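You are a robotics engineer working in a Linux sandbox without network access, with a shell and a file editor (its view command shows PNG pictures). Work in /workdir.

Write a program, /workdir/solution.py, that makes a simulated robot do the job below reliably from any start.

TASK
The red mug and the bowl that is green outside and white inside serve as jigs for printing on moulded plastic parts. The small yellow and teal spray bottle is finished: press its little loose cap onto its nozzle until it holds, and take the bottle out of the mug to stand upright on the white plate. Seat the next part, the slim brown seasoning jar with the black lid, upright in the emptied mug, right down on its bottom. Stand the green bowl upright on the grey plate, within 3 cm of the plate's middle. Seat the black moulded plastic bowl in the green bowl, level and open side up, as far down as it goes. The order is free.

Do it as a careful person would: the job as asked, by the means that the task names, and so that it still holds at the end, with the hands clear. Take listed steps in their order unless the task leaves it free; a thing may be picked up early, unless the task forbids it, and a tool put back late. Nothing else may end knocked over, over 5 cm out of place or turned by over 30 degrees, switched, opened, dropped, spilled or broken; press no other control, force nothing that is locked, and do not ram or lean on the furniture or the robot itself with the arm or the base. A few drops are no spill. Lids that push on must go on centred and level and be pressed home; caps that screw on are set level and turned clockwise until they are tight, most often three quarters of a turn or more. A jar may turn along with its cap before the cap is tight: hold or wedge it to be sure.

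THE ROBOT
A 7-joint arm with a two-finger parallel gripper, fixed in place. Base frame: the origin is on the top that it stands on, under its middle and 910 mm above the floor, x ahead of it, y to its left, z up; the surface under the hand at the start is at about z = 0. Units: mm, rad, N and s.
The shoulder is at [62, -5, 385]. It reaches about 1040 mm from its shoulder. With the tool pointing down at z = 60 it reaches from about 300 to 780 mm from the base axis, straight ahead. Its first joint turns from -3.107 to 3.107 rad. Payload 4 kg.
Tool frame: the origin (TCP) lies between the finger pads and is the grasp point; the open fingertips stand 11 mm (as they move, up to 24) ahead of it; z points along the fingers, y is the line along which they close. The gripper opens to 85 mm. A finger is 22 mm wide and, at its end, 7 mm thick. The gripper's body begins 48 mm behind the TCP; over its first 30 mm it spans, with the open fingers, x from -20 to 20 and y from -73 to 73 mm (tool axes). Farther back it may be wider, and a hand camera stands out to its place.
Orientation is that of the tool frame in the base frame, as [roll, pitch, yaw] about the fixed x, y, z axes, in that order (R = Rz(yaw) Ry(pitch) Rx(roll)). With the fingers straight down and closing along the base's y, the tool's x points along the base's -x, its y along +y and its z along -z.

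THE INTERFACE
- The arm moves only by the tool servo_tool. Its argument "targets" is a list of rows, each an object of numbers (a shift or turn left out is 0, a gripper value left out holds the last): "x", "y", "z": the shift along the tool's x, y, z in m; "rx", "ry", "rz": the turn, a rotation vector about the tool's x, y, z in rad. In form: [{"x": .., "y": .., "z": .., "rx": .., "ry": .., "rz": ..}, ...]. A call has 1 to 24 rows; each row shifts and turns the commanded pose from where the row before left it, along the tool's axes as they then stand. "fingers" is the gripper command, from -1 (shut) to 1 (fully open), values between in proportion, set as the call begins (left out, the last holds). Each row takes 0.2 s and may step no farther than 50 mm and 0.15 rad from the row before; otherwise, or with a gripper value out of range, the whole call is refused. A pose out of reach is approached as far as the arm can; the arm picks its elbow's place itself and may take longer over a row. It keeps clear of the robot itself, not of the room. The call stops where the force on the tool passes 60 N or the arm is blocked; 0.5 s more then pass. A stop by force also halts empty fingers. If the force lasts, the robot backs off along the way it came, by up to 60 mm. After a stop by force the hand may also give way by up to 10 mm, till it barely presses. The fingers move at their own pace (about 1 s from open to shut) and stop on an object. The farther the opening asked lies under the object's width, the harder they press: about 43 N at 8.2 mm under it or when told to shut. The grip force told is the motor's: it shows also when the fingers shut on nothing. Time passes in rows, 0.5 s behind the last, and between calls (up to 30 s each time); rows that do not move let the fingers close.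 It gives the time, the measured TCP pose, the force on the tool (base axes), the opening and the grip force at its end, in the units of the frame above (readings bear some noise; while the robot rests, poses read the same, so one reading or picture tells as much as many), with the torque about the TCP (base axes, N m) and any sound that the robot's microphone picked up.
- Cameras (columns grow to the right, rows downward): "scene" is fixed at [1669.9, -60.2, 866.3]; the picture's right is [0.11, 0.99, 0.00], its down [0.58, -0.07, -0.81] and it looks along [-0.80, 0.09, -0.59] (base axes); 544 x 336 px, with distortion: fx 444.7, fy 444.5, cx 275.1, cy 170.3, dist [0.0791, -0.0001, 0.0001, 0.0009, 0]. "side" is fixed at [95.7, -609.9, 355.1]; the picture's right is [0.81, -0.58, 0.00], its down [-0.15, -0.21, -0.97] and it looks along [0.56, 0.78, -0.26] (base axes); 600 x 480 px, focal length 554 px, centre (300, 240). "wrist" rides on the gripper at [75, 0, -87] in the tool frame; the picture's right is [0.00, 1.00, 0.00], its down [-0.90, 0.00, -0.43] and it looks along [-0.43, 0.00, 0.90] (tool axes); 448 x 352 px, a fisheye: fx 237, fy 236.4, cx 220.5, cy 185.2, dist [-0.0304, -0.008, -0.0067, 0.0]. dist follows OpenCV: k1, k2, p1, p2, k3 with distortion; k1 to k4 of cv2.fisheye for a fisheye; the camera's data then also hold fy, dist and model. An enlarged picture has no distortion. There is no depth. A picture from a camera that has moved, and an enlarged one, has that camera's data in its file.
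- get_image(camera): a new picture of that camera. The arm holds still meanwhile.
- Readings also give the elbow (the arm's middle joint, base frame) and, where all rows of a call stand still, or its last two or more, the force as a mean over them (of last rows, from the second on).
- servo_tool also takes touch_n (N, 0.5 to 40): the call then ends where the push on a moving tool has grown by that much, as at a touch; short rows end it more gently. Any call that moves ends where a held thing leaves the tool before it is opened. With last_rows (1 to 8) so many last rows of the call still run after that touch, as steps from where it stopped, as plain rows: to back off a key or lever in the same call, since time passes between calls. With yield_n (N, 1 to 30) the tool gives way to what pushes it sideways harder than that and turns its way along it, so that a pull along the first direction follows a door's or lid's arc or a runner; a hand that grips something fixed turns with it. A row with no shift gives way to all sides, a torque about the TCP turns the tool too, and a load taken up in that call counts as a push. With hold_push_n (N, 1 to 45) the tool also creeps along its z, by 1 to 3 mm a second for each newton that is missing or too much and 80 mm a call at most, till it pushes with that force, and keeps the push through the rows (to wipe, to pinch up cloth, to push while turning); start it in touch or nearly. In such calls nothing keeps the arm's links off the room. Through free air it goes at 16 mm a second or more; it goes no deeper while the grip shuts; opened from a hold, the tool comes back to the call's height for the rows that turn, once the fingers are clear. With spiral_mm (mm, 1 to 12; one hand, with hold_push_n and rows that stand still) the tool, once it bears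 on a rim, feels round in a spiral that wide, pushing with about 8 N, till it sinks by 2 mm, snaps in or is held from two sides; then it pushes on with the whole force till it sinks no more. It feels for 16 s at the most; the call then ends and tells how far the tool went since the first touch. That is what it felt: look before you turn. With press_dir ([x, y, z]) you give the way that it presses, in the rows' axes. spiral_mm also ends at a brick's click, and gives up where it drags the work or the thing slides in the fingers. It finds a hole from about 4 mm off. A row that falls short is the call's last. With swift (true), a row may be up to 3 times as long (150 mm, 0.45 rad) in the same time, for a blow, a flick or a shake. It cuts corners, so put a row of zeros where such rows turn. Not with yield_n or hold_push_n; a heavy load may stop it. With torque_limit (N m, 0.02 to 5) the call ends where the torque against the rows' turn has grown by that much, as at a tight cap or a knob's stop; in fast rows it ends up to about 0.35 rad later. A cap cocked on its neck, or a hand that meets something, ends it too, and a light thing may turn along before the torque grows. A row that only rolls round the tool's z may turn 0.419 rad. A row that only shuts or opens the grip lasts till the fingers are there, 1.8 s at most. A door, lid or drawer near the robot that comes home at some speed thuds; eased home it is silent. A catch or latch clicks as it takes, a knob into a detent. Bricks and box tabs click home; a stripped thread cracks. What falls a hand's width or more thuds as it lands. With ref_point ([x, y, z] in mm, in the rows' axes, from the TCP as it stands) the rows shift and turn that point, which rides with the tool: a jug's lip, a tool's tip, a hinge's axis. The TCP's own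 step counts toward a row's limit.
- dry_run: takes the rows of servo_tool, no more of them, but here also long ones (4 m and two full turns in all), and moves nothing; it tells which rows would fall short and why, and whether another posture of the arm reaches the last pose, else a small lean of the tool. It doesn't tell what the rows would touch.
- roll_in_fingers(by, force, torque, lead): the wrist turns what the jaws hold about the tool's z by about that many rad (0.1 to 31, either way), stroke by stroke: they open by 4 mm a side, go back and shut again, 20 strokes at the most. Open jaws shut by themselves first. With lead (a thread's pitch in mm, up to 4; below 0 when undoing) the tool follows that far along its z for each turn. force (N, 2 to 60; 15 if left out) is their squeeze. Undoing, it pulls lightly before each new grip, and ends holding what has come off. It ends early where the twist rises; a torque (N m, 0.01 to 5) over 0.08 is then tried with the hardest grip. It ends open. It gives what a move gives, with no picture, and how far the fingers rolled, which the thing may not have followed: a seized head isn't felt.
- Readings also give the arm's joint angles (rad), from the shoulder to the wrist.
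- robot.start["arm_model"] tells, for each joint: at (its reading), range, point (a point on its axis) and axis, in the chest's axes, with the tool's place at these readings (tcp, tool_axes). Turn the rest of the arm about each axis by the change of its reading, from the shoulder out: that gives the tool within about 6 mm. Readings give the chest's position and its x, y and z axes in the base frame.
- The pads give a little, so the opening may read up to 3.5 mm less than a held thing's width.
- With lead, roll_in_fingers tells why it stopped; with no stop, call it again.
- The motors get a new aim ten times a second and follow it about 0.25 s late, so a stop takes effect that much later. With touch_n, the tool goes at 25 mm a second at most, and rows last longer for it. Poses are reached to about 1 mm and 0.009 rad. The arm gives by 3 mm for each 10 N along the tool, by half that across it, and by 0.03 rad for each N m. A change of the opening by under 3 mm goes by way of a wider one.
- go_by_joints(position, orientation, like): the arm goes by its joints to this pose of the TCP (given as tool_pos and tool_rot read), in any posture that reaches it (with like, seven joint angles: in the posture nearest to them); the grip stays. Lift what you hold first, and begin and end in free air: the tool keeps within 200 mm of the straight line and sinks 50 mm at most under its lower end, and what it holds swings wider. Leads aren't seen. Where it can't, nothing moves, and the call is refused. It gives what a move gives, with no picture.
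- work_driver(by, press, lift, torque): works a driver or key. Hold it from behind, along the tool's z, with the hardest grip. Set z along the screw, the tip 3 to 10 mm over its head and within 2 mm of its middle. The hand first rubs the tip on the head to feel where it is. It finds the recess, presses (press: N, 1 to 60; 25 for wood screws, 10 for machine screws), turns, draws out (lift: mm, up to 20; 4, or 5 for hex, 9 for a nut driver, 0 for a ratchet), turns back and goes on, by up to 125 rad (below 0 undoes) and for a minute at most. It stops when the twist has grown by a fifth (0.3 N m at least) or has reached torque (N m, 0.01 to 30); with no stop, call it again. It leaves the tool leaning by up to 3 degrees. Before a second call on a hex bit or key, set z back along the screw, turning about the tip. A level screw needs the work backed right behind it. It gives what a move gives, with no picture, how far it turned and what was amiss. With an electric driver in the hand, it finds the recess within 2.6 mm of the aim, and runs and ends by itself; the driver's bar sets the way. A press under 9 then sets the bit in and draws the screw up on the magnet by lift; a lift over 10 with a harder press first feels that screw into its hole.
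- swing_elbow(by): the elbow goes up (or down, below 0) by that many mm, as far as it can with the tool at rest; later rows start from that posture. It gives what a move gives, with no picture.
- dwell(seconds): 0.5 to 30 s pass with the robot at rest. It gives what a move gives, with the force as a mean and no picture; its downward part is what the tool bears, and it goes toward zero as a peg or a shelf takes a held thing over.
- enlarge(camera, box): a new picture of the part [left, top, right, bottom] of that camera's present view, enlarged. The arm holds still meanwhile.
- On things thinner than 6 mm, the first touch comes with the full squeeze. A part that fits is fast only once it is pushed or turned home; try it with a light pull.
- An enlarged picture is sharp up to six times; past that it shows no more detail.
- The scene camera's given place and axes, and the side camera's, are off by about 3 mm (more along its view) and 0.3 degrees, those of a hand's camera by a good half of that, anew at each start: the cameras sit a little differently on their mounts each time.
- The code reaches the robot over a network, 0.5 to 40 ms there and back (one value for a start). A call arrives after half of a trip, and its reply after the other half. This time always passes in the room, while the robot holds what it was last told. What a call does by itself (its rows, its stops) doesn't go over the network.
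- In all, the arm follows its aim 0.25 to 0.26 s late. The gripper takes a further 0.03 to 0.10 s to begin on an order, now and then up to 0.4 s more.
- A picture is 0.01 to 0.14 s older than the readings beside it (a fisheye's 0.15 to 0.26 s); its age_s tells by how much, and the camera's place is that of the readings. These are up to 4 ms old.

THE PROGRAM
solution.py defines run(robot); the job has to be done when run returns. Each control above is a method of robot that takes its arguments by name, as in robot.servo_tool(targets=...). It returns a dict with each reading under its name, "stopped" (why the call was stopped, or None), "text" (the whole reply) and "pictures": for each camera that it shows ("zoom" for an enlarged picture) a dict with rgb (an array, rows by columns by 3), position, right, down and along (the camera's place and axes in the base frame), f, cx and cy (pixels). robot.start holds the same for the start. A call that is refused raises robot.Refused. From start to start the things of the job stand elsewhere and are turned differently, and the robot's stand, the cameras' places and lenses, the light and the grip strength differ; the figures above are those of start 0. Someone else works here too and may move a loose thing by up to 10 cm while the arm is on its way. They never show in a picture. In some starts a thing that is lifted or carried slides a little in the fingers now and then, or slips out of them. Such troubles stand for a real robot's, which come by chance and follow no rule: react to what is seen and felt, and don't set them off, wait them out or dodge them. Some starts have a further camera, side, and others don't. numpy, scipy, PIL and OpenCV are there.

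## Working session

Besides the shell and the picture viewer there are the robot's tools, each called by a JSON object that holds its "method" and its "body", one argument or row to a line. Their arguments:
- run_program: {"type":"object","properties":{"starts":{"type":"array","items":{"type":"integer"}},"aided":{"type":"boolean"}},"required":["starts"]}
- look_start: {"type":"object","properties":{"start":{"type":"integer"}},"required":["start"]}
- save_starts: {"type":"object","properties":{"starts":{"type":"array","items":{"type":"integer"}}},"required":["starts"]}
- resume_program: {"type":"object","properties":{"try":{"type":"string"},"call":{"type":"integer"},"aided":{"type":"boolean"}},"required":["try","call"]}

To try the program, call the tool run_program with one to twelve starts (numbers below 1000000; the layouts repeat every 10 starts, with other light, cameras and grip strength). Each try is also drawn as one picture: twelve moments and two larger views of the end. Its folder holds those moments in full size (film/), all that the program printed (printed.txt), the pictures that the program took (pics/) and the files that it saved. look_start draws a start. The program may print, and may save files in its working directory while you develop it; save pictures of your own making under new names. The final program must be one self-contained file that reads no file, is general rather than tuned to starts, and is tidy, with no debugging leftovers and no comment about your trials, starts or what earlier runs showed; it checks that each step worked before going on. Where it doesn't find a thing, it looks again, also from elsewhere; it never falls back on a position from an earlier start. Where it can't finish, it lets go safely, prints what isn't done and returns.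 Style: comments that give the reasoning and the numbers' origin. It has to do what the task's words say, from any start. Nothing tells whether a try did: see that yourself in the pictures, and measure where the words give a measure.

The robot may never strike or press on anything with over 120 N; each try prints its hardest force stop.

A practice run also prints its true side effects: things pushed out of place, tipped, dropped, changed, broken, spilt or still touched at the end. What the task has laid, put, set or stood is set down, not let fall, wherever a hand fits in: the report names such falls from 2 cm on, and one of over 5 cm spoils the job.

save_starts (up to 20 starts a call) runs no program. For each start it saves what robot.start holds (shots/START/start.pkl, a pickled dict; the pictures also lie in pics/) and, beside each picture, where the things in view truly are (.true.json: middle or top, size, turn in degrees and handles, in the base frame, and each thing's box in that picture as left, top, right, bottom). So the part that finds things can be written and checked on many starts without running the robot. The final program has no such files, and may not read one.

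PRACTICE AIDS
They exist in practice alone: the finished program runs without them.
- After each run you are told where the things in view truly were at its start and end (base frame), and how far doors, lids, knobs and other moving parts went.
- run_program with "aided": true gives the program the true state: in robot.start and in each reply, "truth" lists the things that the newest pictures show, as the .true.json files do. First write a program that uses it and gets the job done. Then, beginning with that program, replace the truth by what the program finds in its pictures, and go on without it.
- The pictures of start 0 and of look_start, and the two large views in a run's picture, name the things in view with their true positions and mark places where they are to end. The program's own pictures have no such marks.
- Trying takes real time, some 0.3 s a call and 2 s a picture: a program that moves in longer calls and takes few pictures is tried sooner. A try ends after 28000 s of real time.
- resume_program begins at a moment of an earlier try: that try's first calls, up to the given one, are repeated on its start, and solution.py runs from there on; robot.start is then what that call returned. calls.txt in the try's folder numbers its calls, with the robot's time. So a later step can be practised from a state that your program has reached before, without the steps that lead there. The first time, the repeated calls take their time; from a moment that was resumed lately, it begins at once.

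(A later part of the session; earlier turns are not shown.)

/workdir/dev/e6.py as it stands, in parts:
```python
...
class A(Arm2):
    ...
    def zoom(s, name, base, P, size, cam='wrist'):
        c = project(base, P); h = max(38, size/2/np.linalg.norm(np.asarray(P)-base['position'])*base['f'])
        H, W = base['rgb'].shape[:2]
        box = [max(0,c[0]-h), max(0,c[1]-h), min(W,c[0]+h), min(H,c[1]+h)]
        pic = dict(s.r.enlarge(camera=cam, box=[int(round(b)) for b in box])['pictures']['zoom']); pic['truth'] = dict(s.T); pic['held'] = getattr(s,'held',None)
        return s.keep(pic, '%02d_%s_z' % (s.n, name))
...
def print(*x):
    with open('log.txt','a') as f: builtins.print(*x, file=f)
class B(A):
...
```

```bash
cd /workdir; grep -A16 "plan black" runs/009_start5042/log.txt | cut -c1-190 | head -14; echo; for s in 32 33; do grep -B3 -A3 ^spiral runs/009_start$s/log.txt | cut -c1-250; done; grep -c snap runs/009*/log.txt | tr '\n' ' '; echo; grep -B3 "SLID lid" runs/009_start38/log.txt | cut -c1-200
```

```text
plan black 48.60373659840454 [-156.37918602 -199.03015199    0.        ] -1 25.0 23.603736598404538
move [811.3  56.2 215. ] err [ 2.6 -2.6 -6. ] rot [ 0.007  0.012 -0.003] F [ 0.  -1.3 -0.4] w 29.5   
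move [697.9 279.  215. ] err [ 1.3 -2.   1.1] rot [ 0.014  0.014 -0.001] F [-0.1 -0.1  0.3] w 36.7   
move [684.8 273.2 122.1] err [-0.1 -2.8  3.2] rot [ 0.014  0.014 -0.001] F [-0.4  0.3 -0.7] w 36.7   
move [697.9 279.   69. ] err [ 1.1 -1.8  2.3] rot [ 0.014  0.014 -0.001] F [ 0.1 -0.1  0.5] w 36.7   
   !!! MOVED black plastic bowl [762.0, 307.0, 30.0] [769.0, 308.0, 30.0] 1 t 106.0 tool [699.3 277.1  72.4]
grip 0 5.9 28.0 [-0.6  0.1  1.6] [0.07, -0.15, 0.02] [699.3 277.1  72.4]
move [697.9 279.  159. ] err [ 3.2 -0.8  2.9] rot [0.014 0.014 0.   ] F [0.2 0.  0. ] w 0.0   inhand [  0. -50. 116.] tilt 1
   !!! SLID black plastic bowl [  0. -50. 116.] [ 44. -56. 120.] 1 0 0.0 stopped in row 3: the held thing left the tool; the commanded pose is now the measured one [719.5 241.5 160.2]
move [820.8  36.8 159. ] err [-101.3  204.7    1.2] rot [0.01  0.007 0.641] F [ 0.7 -2.8 -0.2] w 0.0 stopped in row 3: the held thing left the tool; the commanded pose is   inhand [ 44. -56.
   !!! SLID black plastic bowl [ 44. -56. 120.] [ 148. -147.   45.] 0 0 0.0 None [853.3 175.6 108.9]
move [820.8  36.8  89. ] err [ 32.5 138.8  19.9] rot [0.014 0.005 0.648] F [0.1 0.  0.1] w 0.0   inhand [ 148. -147.   45.] tilt 0
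grip 30 29.8 0.1 [-0.2  0.3  0.1] [0.02, 0.0, 0.01] [853.6 174.6 108.6]
move [807.4  41.5 142.1] err [ 34.3 127.8  19.1] rot [0.016 0.004 0.647] F [ 0.8 -0.2  0.2] w 29.8   

move [731. -20. 195.] err [-0.5 -0.3 -0.3] rot [-0.002  0.     0.   ] F [ 0.   0.2 -0.1] w 24.0   inhand [-0. -0. 14.] tilt 0
move [731. -20. 195.] err [-0.5 -0.3 -0.4] rot [-0.002  0.     0.   ] F [-0.6 -0.1 -0.4] w 24.0   inhand [-0. -0. 14.] tilt 0
move [731. -20. 183.] err [-0.3 -0.1 -0.6] rot [-0.002  0.     0.   ] F [-1.2  0.2 -1. ] w 24.0   inhand [-1. -0. 13.] tilt 0
spiral [732.7 -20.6 181.4] F [-1.3  0.5  7.9] w 24.0   inhand [-1.  0. 13.] tilt 0
: [[1.0, 0.0, 0.0002], [0.0, 1.0, 0.0], [-0.0002, 0.0, 1.0]] None
grip 50 50.2 0.0 [0.7 0.8 0.4] [0.04, -0.01, -0.01] [732.4 -20.5 181.6]
move [732.7 -20.6 241.4] err [-2.  -0.2 -7.8] rot [ 0.002 -0.002  0.002] F [-0.6 -0.2 -0.7] w 50.2   
move [680. -71. 195.] err [-0.7  0.6  2. ] rot [0.001 0.    0.004] F [ 0.3 -1.  -0.9] w 23.8   inhand [-0. -0. 12.] tilt 0
move [681. -71. 195.] err [-0.3  0.2  1.6] rot [0.001 0.002 0.004] F [ 0.3 -0.1 -0.6] w 23.8   inhand [ 0.  0. 13.] tilt 0
move [681. -71. 183.] err [-0.2  1.3  4.2] rot [0.001 0.002 0.004] F [-1.  -0.2  0.9] w 23.8 stopped in row 1: the force on the tool changed by as much as was aske  inhand [ 0.  0. 12.] tilt 0
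spiral [682.5 -70.2 187.1] F [-1.4 -0.2  8.2] w 23.8   inhand [ 0. -0. 12.] tilt 0
: [[1.0, 0.0, 0.0002], [0.0, 1.0, 0.0], [-0.0002, 0.0, 1.0]] None
   !!! SLID lid [ 0. -0. 12.] [ 6. -0. 17.] 0 27 50.0 None [682.4 -70.2 187. ]
grip 50 50.0 0.1 [ 1.1  0.5 -0.7] [-0.02, 0.0, 0.0] [682.4 -70.2 187. ]
runs/009_start1041/log.txt:0 runs/009_start31/log.txt:2 runs/009_start32/log.txt:0 runs/009_start33/log.txt:0 runs/009_start34/log.txt:2 runs/009_start35/log.txt:2 runs/009_start36/log.txt:0 runs/009_start37/log.txt:2 runs/009_start38/log.txt:0 runs/009_start39/log.txt:0 runs/009_start40/log.txt:0 runs/009_start5042/log.txt:2 
move [670. 100.  30.] err [-2.  -0.9  0.7] rot [0.002 0.001 0.002] F [0.2 0.1 0.3] w 50.3   
grip 0 23.9 25.3 [0.1 0.8 0.6] [-0.03, -0.02, -0.02] [668.   99.   30.9]
move [670. 100.  70.] err [-3.1 -2.3  1.1] rot [-0.001  0.     0.002] F [ 0.3 -0.3 -0.2] w 23.9   inhand [ 1.  0. 15.] tilt 0
   !!! SLID lid [ 1.  0. 15.] [ 1.  0. 11.] 0 0 23.9 None [668.1 102.8 226.5]
```

```bash
cd /workdir
cd dev; cat > vision.py <<'EOF'
import cv2
import numpy as np
from scipy.spatial.transform import Rotation

UP = np.array([0., 0., 1.])


def unit(v):
    return v / np.linalg.norm(v)


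def heading(angle):
    return np.array([np.cos(angle), np.sin(angle), 0.])


def turn(vector):
    return Rotation.from_rotvec(vector).as_matrix()


def angle_between(a, b):
    return np.arccos(np.clip(a @ b, -1., 1.))


# ---------------------------------------------------------------------------
# The things of the job
# ---------------------------------------------------------------------------

class Shape:
    """A thing of the job as a body of revolution; all figures in mm.

    profile: (radius, height) corners of the outer wall from the foot up.
    lines:   (radius, height) of circles that show as edges inside the outline.
    paint:   (colour, radius, height, share): at least that share of the circle has that colour.
    mark:    (radius, height) of the circle by which the thing is first spotted from above.
    """

    def __init__(self, profile, lines, paint, mark):
        self.profile = np.array(profile, float)
        self.lines, self.paint, self.mark = lines, paint, mark
        self.radius, self.height = self.profile.max(axis=0)
        # Cross sections 6 mm apart stand in for the solid where a line of sight is tested.
        heights = np.union1d(self.profile[:, 1], np.arange(0, self.height, 6.))
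        self.slices = np.interp(heights, self.profile[:, 1], self.profile[:, 0]), heights


# The profiles are measured from enlarged pictures of the parts.
BOTTLE_WALL = [(23, 0), (23, 109), (21.5, 115), (15, 125.4), (15.5, 125.5), (15.5, 141), (14, 142.5)]
BOTTLE_PAINT = [("yellow", 22, 113, .5), ("yellow", 19, 120, .5), ("pale", 13, 143, .7)]
SHAPES = {
    "cap": Shape([(12, 0), (12, 31), (11, 32)], [],
                 [("pale", 4, 32, .9), ("pale", 8.5, 32, .9), ("pale", 12, 16, .6)], (12, 31)),
    "bottle": Shape(BOTTLE_WALL + [(8, 143), (8, 152)], [(15.5, 125.5)], BOTTLE_PAINT, (15.5, 135)),
    "capped bottle": Shape(BOTTLE_WALL + [(12, 143), (12, 174), (11, 175)], [(15.5, 125.5)],
                           BOTTLE_PAINT[:2] + [("pale", 7, 175, .8)], (15.5, 135)),
    "jar": Shape([(27, 0), (28.5, 4), (28.5, 130), (24, 133)], [],
                 [("dark", 10, 134, .6), ("dark", 22, 133, .7), ("dark", 28.5, 116, .7)], (28.5, 129)),
    "mug": Shape([(37, 0), (39, 4), (39, 94), (38, 95)], [(36.5, 95)],
                 [("red", 38.3, 95, .3), ("red", 39, 75, .7), ("red", 39, 45, .7)], (38, 95)),
    "green bowl": Shape([(33, 0), (35, 8), (52, 21), (63, 35), (70, 49), (75, 66), (74.5, 68)], [(73, 68)],
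                        [("pale", 20, 68, .9), ("pale", 45, 68, .9), ("pale", 65, 68, .9),
                         ("green", 74.3, 67, .15), ("green", 70, 49, .5)], (74, 68)),
    "black bowl": Shape([(53, 0), (56, 4), (70, 54), (79.5, 54.5), (77.5, 59)], [],
                        [("black", 20, 59, .7), ("black", 45, 59, .7), ("black", 65, 59, .7)], (79, 56)),
    "white plate": Shape([(60, 0), (110, 23), (109, 25)], [],
                         [("white", 50, 25, .8), ("white", 80, 25, .9), ("white", 100, 25, .9)], (110, 24)),
    "grey plate": Shape([(60, 0), (100, 18), (99, 20)], [],
                        [("pale", 40, 20, .9), ("pale", 70, 20, .9), ("pale", 90, 20, .9)], (100, 19)),
}


class Body:
    """A shape at a place: the middle of its foot and the direction of its axis."""

    def __init__(self, kind, foot, axis=UP):
        self.kind, self.shape = kind, SHAPES[kind]
        self.foot, self.axis = np.array(foot, float), unit(np.array(axis, float))
        self.score = 0.

    @property
    def tilt(self):
        return angle_between(self.axis, UP)

    def at(self, height):
        return self.foot + height * self.axis

    def moved(self, shift=(0., 0., 0.), rotation=np.eye(3), about=(0., 0., 0.)):
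        about = np.asarray(about)
        return Body(self.kind, about + rotation @ (self.foot - about) + shift, rotation @ self.axis)

    def facing(self, eye):
        """Radial axes toward and across the eye, and the eye's radius and height."""
        height = (eye - self.foot) @ self.axis
        out = eye - self.at(height) + np.array([1e-4, 2e-4, 3e-4])
        toward = unit(out - (out @ self.axis) * self.axis)
        return toward, np.cross(self.axis, toward), np.linalg.norm(out), height

    def circle(self, radius, height, eye, count):
        """Points of a circle, its tangents there and the cosines of their bearings from the eye."""
        toward, across = self.facing(eye)[:2]
        angle = (np.arange(count)[:, None] + .5) * 2 * np.pi / count
        cos, sin = np.cos(angle), np.sin(angle)
        return self.at(height) + radius * (cos * toward + sin * across), cos * across - sin * toward, cos[:, 0]

    def outline(self, eye):
        """Points and tangents of the edges that the eye would see, were nothing in the way."""
        toward, across, distance, level = self.facing(eye)
        wall = self.shape.profile
        sides = np.diff(np.vstack([(0, 0), wall, (0, wall[-1, 1])]), axis=0)
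        spacing = max(1.5, self.shape.radius / 15)
        points, tangents = [], []
        for i, (radius, height) in enumerate(wall):
            # A corner is on the outline where just one of its two faces is turned to the eye.
            ring, along, cos = self.circle(radius, height, eye, int(2 * np.pi * radius / spacing))
            front = [dz * (distance * cos - radius) - dr * (level - height) > 0 for dr, dz in sides[i:i + 2]]
            points.append(ring[front[0] != front[1]])
            tangents.append(along[front[0] != front[1]])
        for (r0, z0), (r1, z1) in zip(wall[:-1], wall[1:]):
            # A cone's outline is the pair of its straight lines that the line of sight grazes.
            cos = (r0 + (r1 - r0) * (level - z0) / (z1 - z0)) / distance
            count = int(np.hypot(r1 - r0, z1 - z0) * distance / np.hypot(distance, level - z0) / spacing)
            if abs(cos) < 1 and count:
                for sign in (-1, 1):
                    out = cos * toward + sign * np.sqrt(1 - cos * cos) * across
                    low, high = self.at(z0) + r0 * out, self.at(z1) + r1 * out
                    points.append(low + (np.arange(count)[:, None] + .5) / count * (high - low))
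                    tangents.append(np.tile(unit(high - low), (count, 1)))
        for radius, height in self.shape.lines:
            ring, along, _ = self.circle(radius, height, eye, int(2 * np.pi * radius / spacing))
            points.append(ring)
            tangents.append(along)
        return np.vstack(points), np.vstack(tangents)

    def hides(self, points, eye, margin):
        """Which points this body, grown by the margin, hides from the eye."""
        toward, across, distance, level = self.facing(eye)
        x, y, z = ((points - self.foot) @ np.column_stack([toward, across, self.axis])).T[:, :, None]
        radii, heights = self.shape.slices
        part = (heights - z) / (level - z + 1e-6)
        inside = np.hypot(x + part * (distance - x), y * (1 - part)) < radii + margin
        return (inside & (part > 1e-3) & (part < 1)).any(axis=1)


# ---------------------------------------------------------------------------
# Pictures
# ---------------------------------------------------------------------------

def fingertip(opening):
    """How far the fingertips stand ahead of the TCP: 11 mm when open, 24 mm when shut."""
    return 24. - 13. * (opening / 85.) ** 2.4


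class View:
    """A picture with its camera, and the hand as it stood (place, axes, opening) if it is in it."""

    def __init__(self, picture, hand=None, whole=None):
        self.camera, self.hand = picture, hand
        self.eye = np.asarray(picture["position"], float)
        self.axes = np.column_stack([picture["right"], picture["down"], picture["along"]])
        rgb = picture["rgb"].astype(np.float32) / 255
        # The light's cast is taken from the pale, unclipped pixels of the whole picture: the
        # worktop and the plates. An enlarged picture may hold none of them.
        if whole is None:
            pixels = rgb.reshape(-1, 3)
            top = pixels.max(axis=1)
            pale = pixels[(top > .35) & (top < .95) & (pixels.min(axis=1) > .75 * top)]
            cast = np.median(pale / pale.mean(axis=1, keepdims=True), axis=0) if len(pale) > 200 else np.ones(3)
            self.cast = cast.astype(np.float32)
        else:
            self.cast = whole.cast
        self.lab = cv2.cvtColor(np.clip(rgb / self.cast, 0, 1), cv2.COLOR_RGB2Lab)
        self.tensors, self.colours = {}, {}

    def project(self, points):
        x, y, z = np.moveaxis((points - self.eye) @ self.axes, -1, 0)
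        k = self.camera.get("dist")
        if self.camera.get("model") == "fisheye":
            radius = np.hypot(x, y) + 1e-9
            angle = np.arctan2(radius, z)
            scale = angle * np.polyval([k[3], k[2], k[1], k[0], 1], angle ** 2) / radius
        else:
            scale = 1 / np.maximum(z, 1.)
            if k is not None:
                scale = scale * np.polyval([k[4], k[1], k[0], 1], (x * x + y * y) * scale ** 2)
        f = self.camera["f"]
        return np.stack([self.camera["cx"] + f * x * scale,
                         self.camera["cy"] + self.camera.get("fy", f) * y * scale], axis=-1)

    def pixels_per_mm(self, point):
        return self.camera["f"] / np.linalg.norm(point - self.eye)

    def sees(self, points, others=()):
        """Which points lie in the picture, and behind neither the hand nor other things."""
        rays = points - self.eye
        pixels = self.project(points)
        seen = ((pixels > 3) & (pixels < np.array(self.lab.shape[1::-1]) - 4)).all(axis=1)
        # The fisheye goes black 60 degrees off its axis.
        seen &= rays @ self.axes[:, 2] > .52 * np.linalg.norm(rays, axis=1)
        if self.hand is not None:
            place, axes, opening = self.hand
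            eye, rays = (self.eye - place) @ axes, rays @ axes + 1e-6
            tip, half = fingertip(opening), opening / 2
            boxes = [((-25, -45, -110), (25, 45, -46))]
            for side in (-1, 1):
                boxes += [((-13, side * (half - 1), tip - 40), (13, side * (half + 14), tip + 2)),
                          ((-20, side * half / 2, -95), (20, side * 78, tip - 38))]
            for corners in boxes:
                crossings = (np.array(corners)[:, None] - eye) / rays
                enter, leave = crossings.min(axis=0).max(axis=1), crossings.max(axis=0).min(axis=1)
                seen &= ~((enter < leave) & (enter < 1) & (leave > 0))
        for other in others:
            seen &= ~other.hides(points, self.eye, 2.)
        return seen

    @staticmethod
    def sample(image, pixels):
        grid = pixels.astype(np.float32)
        if grid.ndim == 2:
            return cv2.remap(image, grid[None], None, cv2.INTER_LINEAR)[0]
        return cv2.remap(image, grid, None, cv2.INTER_LINEAR)

    def tensor(self, blur):
        """The products (xx, xy, yy) of the colour gradient, scaled to read as a step in Lab."""
        if blur not in self.tensors:
            self.tensors[blur] = gradient_products(self.lab, blur)
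        return self.tensors[blur]

    def colour(self, name):
        """A picture that is 1 where the colour is met. The limits lie well between the things'
        own Lab values and those of the brown table and the other things round them."""
        if name not in self.colours:
            light, a, b = cv2.split(cv2.GaussianBlur(self.lab, (0, 0), .6))
            chroma = np.hypot(a, b)
            self.colours[name] = {
                "white": lambda: (light > 62) & (chroma < 16),
                "pale": lambda: (light > 33) & (chroma < 16) & (a < 5),
                "dark": lambda: (light < 45) & (chroma < 11),
                "black": lambda: (light < 20) & (chroma < 8),
                "red": lambda: (a > 20) & (a > .8 * b) & (b > 8),
                "yellow": lambda: (b > 17) & (abs(a) < .4 * b) & (light > 30),
                "green": lambda: (a < -7) & (b > -2),
            }[name]().astype(np.float32)
        return self.colours[name]


def gradient_products(lab, blur):
    # Colour counts 1.5-fold: the jar's lid and the table are about equally dark.
    smooth = cv2.GaussianBlur(lab, (0, 0), blur) * np.float32([1, 1.5, 1.5]) * (2.5 * blur)
    dx = cv2.Sobel(smooth, cv2.CV_32F, 1, 0, scale=1 / 8)
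    dy = cv2.Sobel(smooth, cv2.CV_32F, 0, 1, scale=1 / 8)
    return np.dstack([(dx * dx).sum(axis=2), (dx * dy).sum(axis=2), (dy * dy).sum(axis=2)])


# ---------------------------------------------------------------------------
# Finding and measuring things
# ---------------------------------------------------------------------------

FAINT = 3.5  # a Lab step of this size counts as half an edge; grain stays under it


def visible_outline(view, body, others):
    """The outline's visible points, their pixels and normals there, and the visible share."""
    points, tangents = body.outline(view.eye)
    own = ~body.hides(points, view.eye, -.7)
    seen = own & view.sees(points, others)
    points, tangents = points[seen], tangents[seen]
    pixels = view.project(points)
    along = view.project(points + .2 * tangents) - pixels
    normals = along[:, ::-1] * (1, -1) / (np.linalg.norm(along, axis=1, keepdims=True) + 1e-9)
    return points, pixels, normals, seen.sum() / max(own.sum(), 1)


def edge_profiles(view, pixels, normals, offsets, blur):
    """Along each normal: the step across the outline, and how cleanly it runs with it (to 1)."""
    products = view.sample(view.tensor(blur), pixels[:, None] + offsets[None, :, None] * normals[:, None])
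    xx, xy, yy = np.moveaxis(products, -1, 0)
    nx, ny = normals[:, :1], normals[:, 1:]
    across = np.maximum(xx * nx * nx + 2 * xy * nx * ny + yy * ny * ny, 0)
    return np.sqrt(across), (across - 3 * (xx + yy - across)) / (xx + yy + FAINT ** 2)


def paint_score(view, body, others):
    """1 where all visible painted circles have their colour; each miss takes its share off."""
    score = 1.
    for colour, radius, height, share in body.shape.paint:
        ring = body.circle(radius, height, view.eye, 40)[0]
        ring = ring[view.sees(ring, others) & ~body.hides(ring, view.eye, -.7)]
        if len(ring) >= 6:
            score *= .3 + .7 * min(1., view.sample(view.colour(colour), view.project(ring)).mean() / share)
    return score


def judge(view, body, others, blur=1.):
    """How well the picture bears the body out (0 to 1), and how much of it is in sight."""
    _, pixels, normals, share = visible_outline(view, body, others)
    if len(pixels) < 8:
        return 0., 0.
    play = max(.8, .5 * view.pixels_per_mm(body.at(body.shape.mark[1])))
    clean = edge_profiles(view, pixels, normals, np.linspace(-play, play, 5), blur)[1]
    return np.clip(clean.max(axis=1), 0, 1).mean() * paint_score(view, body, others), share


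def fit(views, body, others, shifts, turns=(), about=None, reach=4.):
    """Moves the body till its outline lies on the pictures' edges.

    shifts and turns (rotation vectors about the point) are the ways in which it may move, each
    as long as the likely error. Edges are sought within reach (mm), then ever nearer.
    """
    about = body.foot if about is None else about
    shifts, turns = np.reshape(shifts, (-1, 3)), np.reshape(turns, (-1, 3))
    first, amounts = body, np.zeros(len(shifts) + len(turns))
    for window in np.geomspace(reach, min(reach, 1.), 6):
        rows, misses, weights = [], [], []
        for view in views:
            points, pixels, normals, _ = visible_outline(view, body, others)
            if len(points) < 8:
                continue
            scale = view.pixels_per_mm(points.mean(axis=0))
            span = max(2., window * scale)
            offsets = np.arange(-span - 1, span + 1.1, .5)
            step, clean = edge_profiles(view, pixels, normals, offsets, 2. if span > 12 else 1.)
            peak = (step >= np.roll(step, 1, axis=1)) & (step > np.roll(step, -1, axis=1))
            merit = peak * np.clip(clean, 0, 1) * step ** .3 * np.exp(-(offsets / span) ** 2)
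            i, j = np.arange(len(points)), merit[:, 1:-1].argmax(axis=1) + 1
            before, top, after = step[i, j - 1], step[i, j], step[i, j + 1]
            vertex = np.clip(.5 * (before - after) / (before - 2 * top + after - 1e-9), -.5, .5)
            motions = [np.broadcast_to(s, points.shape) for s in shifts] + [np.cross(t, points - about) for t in turns]
            rows.append(np.column_stack([((view.project(points + .01 * m) - pixels) * normals).sum(axis=1) / .01
                                         for m in motions]) / span)
            misses.append((offsets[j] + .5 * vertex) / span)
            weights.append(np.clip(clean[i, j], 0, 1) * (merit[i, j] > 0))
        if not rows:
            break
        rows, misses, weights = np.vstack(rows), np.concatenate(misses), np.concatenate(weights)
        change = np.zeros_like(amounts)
        for cut in (1., .5, .3, .3):
            # Points that caught a foreign edge lose their say (Cauchy weights).
            say = 10 * weights / (1 + ((misses - rows @ change) / cut) ** 2) ** 2
            change = np.linalg.solve(rows.T @ (say[:, None] * rows) + np.eye(len(change)),
                                     rows.T @ (say * misses) - amounts)
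        amounts = amounts + change
        body = first.moved(amounts[:len(shifts)] @ shifts, turn(amounts[len(shifts):] @ turns), about)
    body.score = verdict(views, body, others)
    return body


def verdict(views, body, others):
    """The score over several pictures, each by how much of the body it shows."""
    scores, shares = np.array([judge(view, body, others) for view in views]).T
    weights = shares ** 2
    return float(scores @ weights / max(weights.sum(), .12))


def spot(view, kind, level, middle, reach, count):
    """Likely places of an upright thing with its foot at that level.

    The picture is laid flat on the plane of the thing's mark, where that is a circle of known
    size. Places score by the edges that run along this circle, and by the thing's colours.
    """
    shape = SHAPES[kind]
    radius, height = shape.mark
    cell = 1.5 if radius < 30 else 2.5
    ticks = np.arange(-reach - shape.radius, reach + shape.radius, cell)
    x, y = np.meshgrid(middle[0] + ticks, middle[1] + ticks)

    def plane(z):
        return np.dstack([x, y, np.full_like(x, level + z)])

    def band(r):
        u, v = np.meshgrid(*[np.arange(-int(r / cell) - 3, int(r / cell) + 4)] * 2)
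        weight = np.exp(-(np.hypot(u, v) - r / cell) ** 2)
        return (weight / weight.sum()).astype(np.float32), np.arctan2(v, u).astype(np.float32)

    coarse = plane(height)[::3, ::3]
    seen = view.sees(coarse.reshape(-1, 3)).reshape(coarse.shape[:2]).astype(np.float32)
    seen = cv2.resize(seen, x.shape)
    flat = view.sample(view.lab, view.project(plane(height)))
    xx, xy, yy = cv2.split(gradient_products(flat, 1.))
    norm = seen / (xx + yy + FAINT ** 2)
    weight, bearing = band(radius)
    score = (cv2.filter2D((xx - yy) * norm, -1, weight * np.cos(2 * bearing))
             + cv2.filter2D(2 * xy * norm, -1, weight * np.sin(2 * bearing)))
    score /= np.maximum(cv2.filter2D(seen, -1, weight), .6)
    for colour, r, z, share in shape.paint[:2]:
        weight = band(r)[0]
        painted = view.sample(view.colour(colour), view.project(plane(z)))
        met = (cv2.filter2D(painted * seen, -1, weight) + .05) / (cv2.filter2D(seen, -1, weight) + .05)
        score *= .3 + .7 * np.minimum(met / share, 1)
    score[np.hypot(x - middle[0], y - middle[1]) > reach] = 0
    peaks = np.argwhere((score == cv2.dilate(score, np.ones((7, 7)))) & (score > .06))
    peaks = peaks[np.argsort(-score[tuple(peaks.T)])[:count]]
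    return [Body(kind, (x[i, j], y[i, j], level)) for i, j in peaks]


FLAT = [(10., 0., 0.), (0., 10., 0.)]


def candidates(views, kind, level, middle, reach, others, count=5):
    """The spotted places of an upright thing, fitted and judged in all pictures, best first."""
    spotted = []
    for view in views:
        spotted += [body for body in spot(view, kind, level, middle, reach, count)
                    if all(np.linalg.norm(body.foot - old.foot) > 5 for old in spotted)]
    return sorted((fit(views, body, others, FLAT) for body in spotted), key=lambda body: -body.score)
EOF
cat > data.py <<'EOF'
from vision import *
import pickle,glob,os
TN={'cap':'lid','bottle':'throat spray bottle','jar':'seasoning jar','mug':'mug','green bowl':'cereal bowl','black bowl':'black plastic bowl','white plate':'small serving plate','grey plate':'side plate'}
def load(f,whole=None):
    p=pickle.load(open(f,'rb')); v=View(p,(p['tool_p'],p['tool_R'],p['w']),whole); v.name=f; return v
def true(v):
    T=v.camera['truth']; B={}
    for k,n in TN.items():
        if n not in T: continue
        t=T[n]; c=np.array(t['centre'],float); c[2]=round(c[2]-t['size'][2]/2-.01); y=np.radians(t['yaw'])
        if k=='mug': c-=18.5*heading(y)
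        B[k]=Body(k,c); B[k].ttilt=t['tilt']
    if 'cap' in B and np.linalg.norm(B['cap'].foot-B['bottle'].at(143))<9:
        b=Body('capped bottle',B['bottle'].foot); b.ttilt=B['cap'].ttilt; B['bottle']=b; del B['cap']
    return B
def draw(v,bodies,others=(),s=1):
    im=cv2.resize(v.camera['rgb'][...,::-1].copy(),None,fx=s,fy=s,interpolation=cv2.INTER_CUBIC)
    for b in bodies:
        for p in visible_outline(v,b,[o for o in others if o.kind!=b.kind])[1]: cv2.circle(im,tuple(np.round(((p+.5)*s-.5)*8).astype(int)),8,(255,0,255),-1,cv2.LINE_AA,3)
    return im
EOF
cat > t1.py <<'EOF'
from data import *
import time
for d in sorted(glob.glob('../runs/007*')):
    vs=[load(f) for f in sorted(glob.glob(d+'/0[12]_survey.pkl'))]; B=true(vs[0]); B.update(true(vs[1])); t=time.time(); out=[]
    for k in TN:
        c=candidates(vs,k,7 if k=='bottle' else 0,(600,100),480,[])
        ok=[b for b in c if np.linalg.norm(b.foot-B[k].foot)<10]; bad=[b for b in c if np.linalg.norm(b.foot-B[k].foot)>=10]
        out.append('%s %s/%.2f'%(k[:5],'%.2f e%.0f'%(ok[0].score,np.linalg.norm(ok[0].foot-B[k].foot)) if ok else 'MISS',bad[0].score if bad else 0))
    print(d[-2:],' | '.join(out),'%.1fs'%(time.time()-t))
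EOF
python3 t1.py
```

```text
20 cap 0.88 e3/0.34 | bottl 0.59 e2/0.14 | jar 0.69 e2/0.30 | mug 0.44 e4/0.08 | green 0.92 e5/0.15 | black 0.81 e3/0.48 | white 0.98 e2/0.38 | grey  0.95 e4/0.52 10.1s
21 cap 0.46 e2/0.57 | bottl 0.59 e3/0.15 | jar 0.61 e1/0.30 | mug 0.32 e3/0.30 | green MISS/0.94 | black 0.69 e8/0.43 | white 0.91 e3/0.53 | grey  0.53 e4/0.84 11.0s
23 cap 0.86 e3/0.27 | bottl 0.58 e2/0.13 | jar 0.73 e2/0.30 | mug 0.35 e3/0.09 | green 0.91 e3/0.14 | black 0.81 e3/0.46 | white 0.98 e2/0.39 | grey  0.93 e4/0.47 9.4s
24 cap 0.84 e3/0.48 | bottl 0.64 e2/0.23 | jar 0.64 e1/0.21 | mug 0.41 e4/0.01 | green 0.93 e5/0.20 | black 0.79 e2/0.36 | white 0.95 e2/0.37 | grey  0.96 e5/0.50 8.6s
25 cap 0.89 e4/0.41 | bottl 0.59 e4/0.25 | jar 0.72 e2/0.32 | mug 0.63 e2/0.02 | green 0.93 e4/0.13 | black 0.84 e0/0.45 | white 0.98 e4/0.31 | grey  0.95 e4/0.49 9.4s
26 cap 0.80 e6/0.39 | bottl 0.60 e4/0.12 | jar 0.75 e1/0.24 | mug 0.30 e3/0.02 | green 0.92 e9/0.11 | black 0.79 e5/0.41 | white 0.97 e1/0.38 | grey  0.90 e8/0.50 11.4s
27 cap 0.90 e4/0.40 | bottl 0.60 e1/0.24 | jar 0.63 e0/0.20 | mug 0.56 e2/0.02 | green 0.94 e6/0.18 | black 0.82 e3/0.42 | white 0.98 e0/0.27 | grey  0.95 e6/0.46 11.2s
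28 cap 0.91 e2/0.35 | bottl 0.58 e2/0.13 | jar 0.57 e2/0.18 | mug 0.57 e1/0.02 | green 0.28 e2/0.14 | black 0.80 e1/0.40 | white 0.97 e2/0.46 | grey  0.54 e2/0.50 9.7s
```

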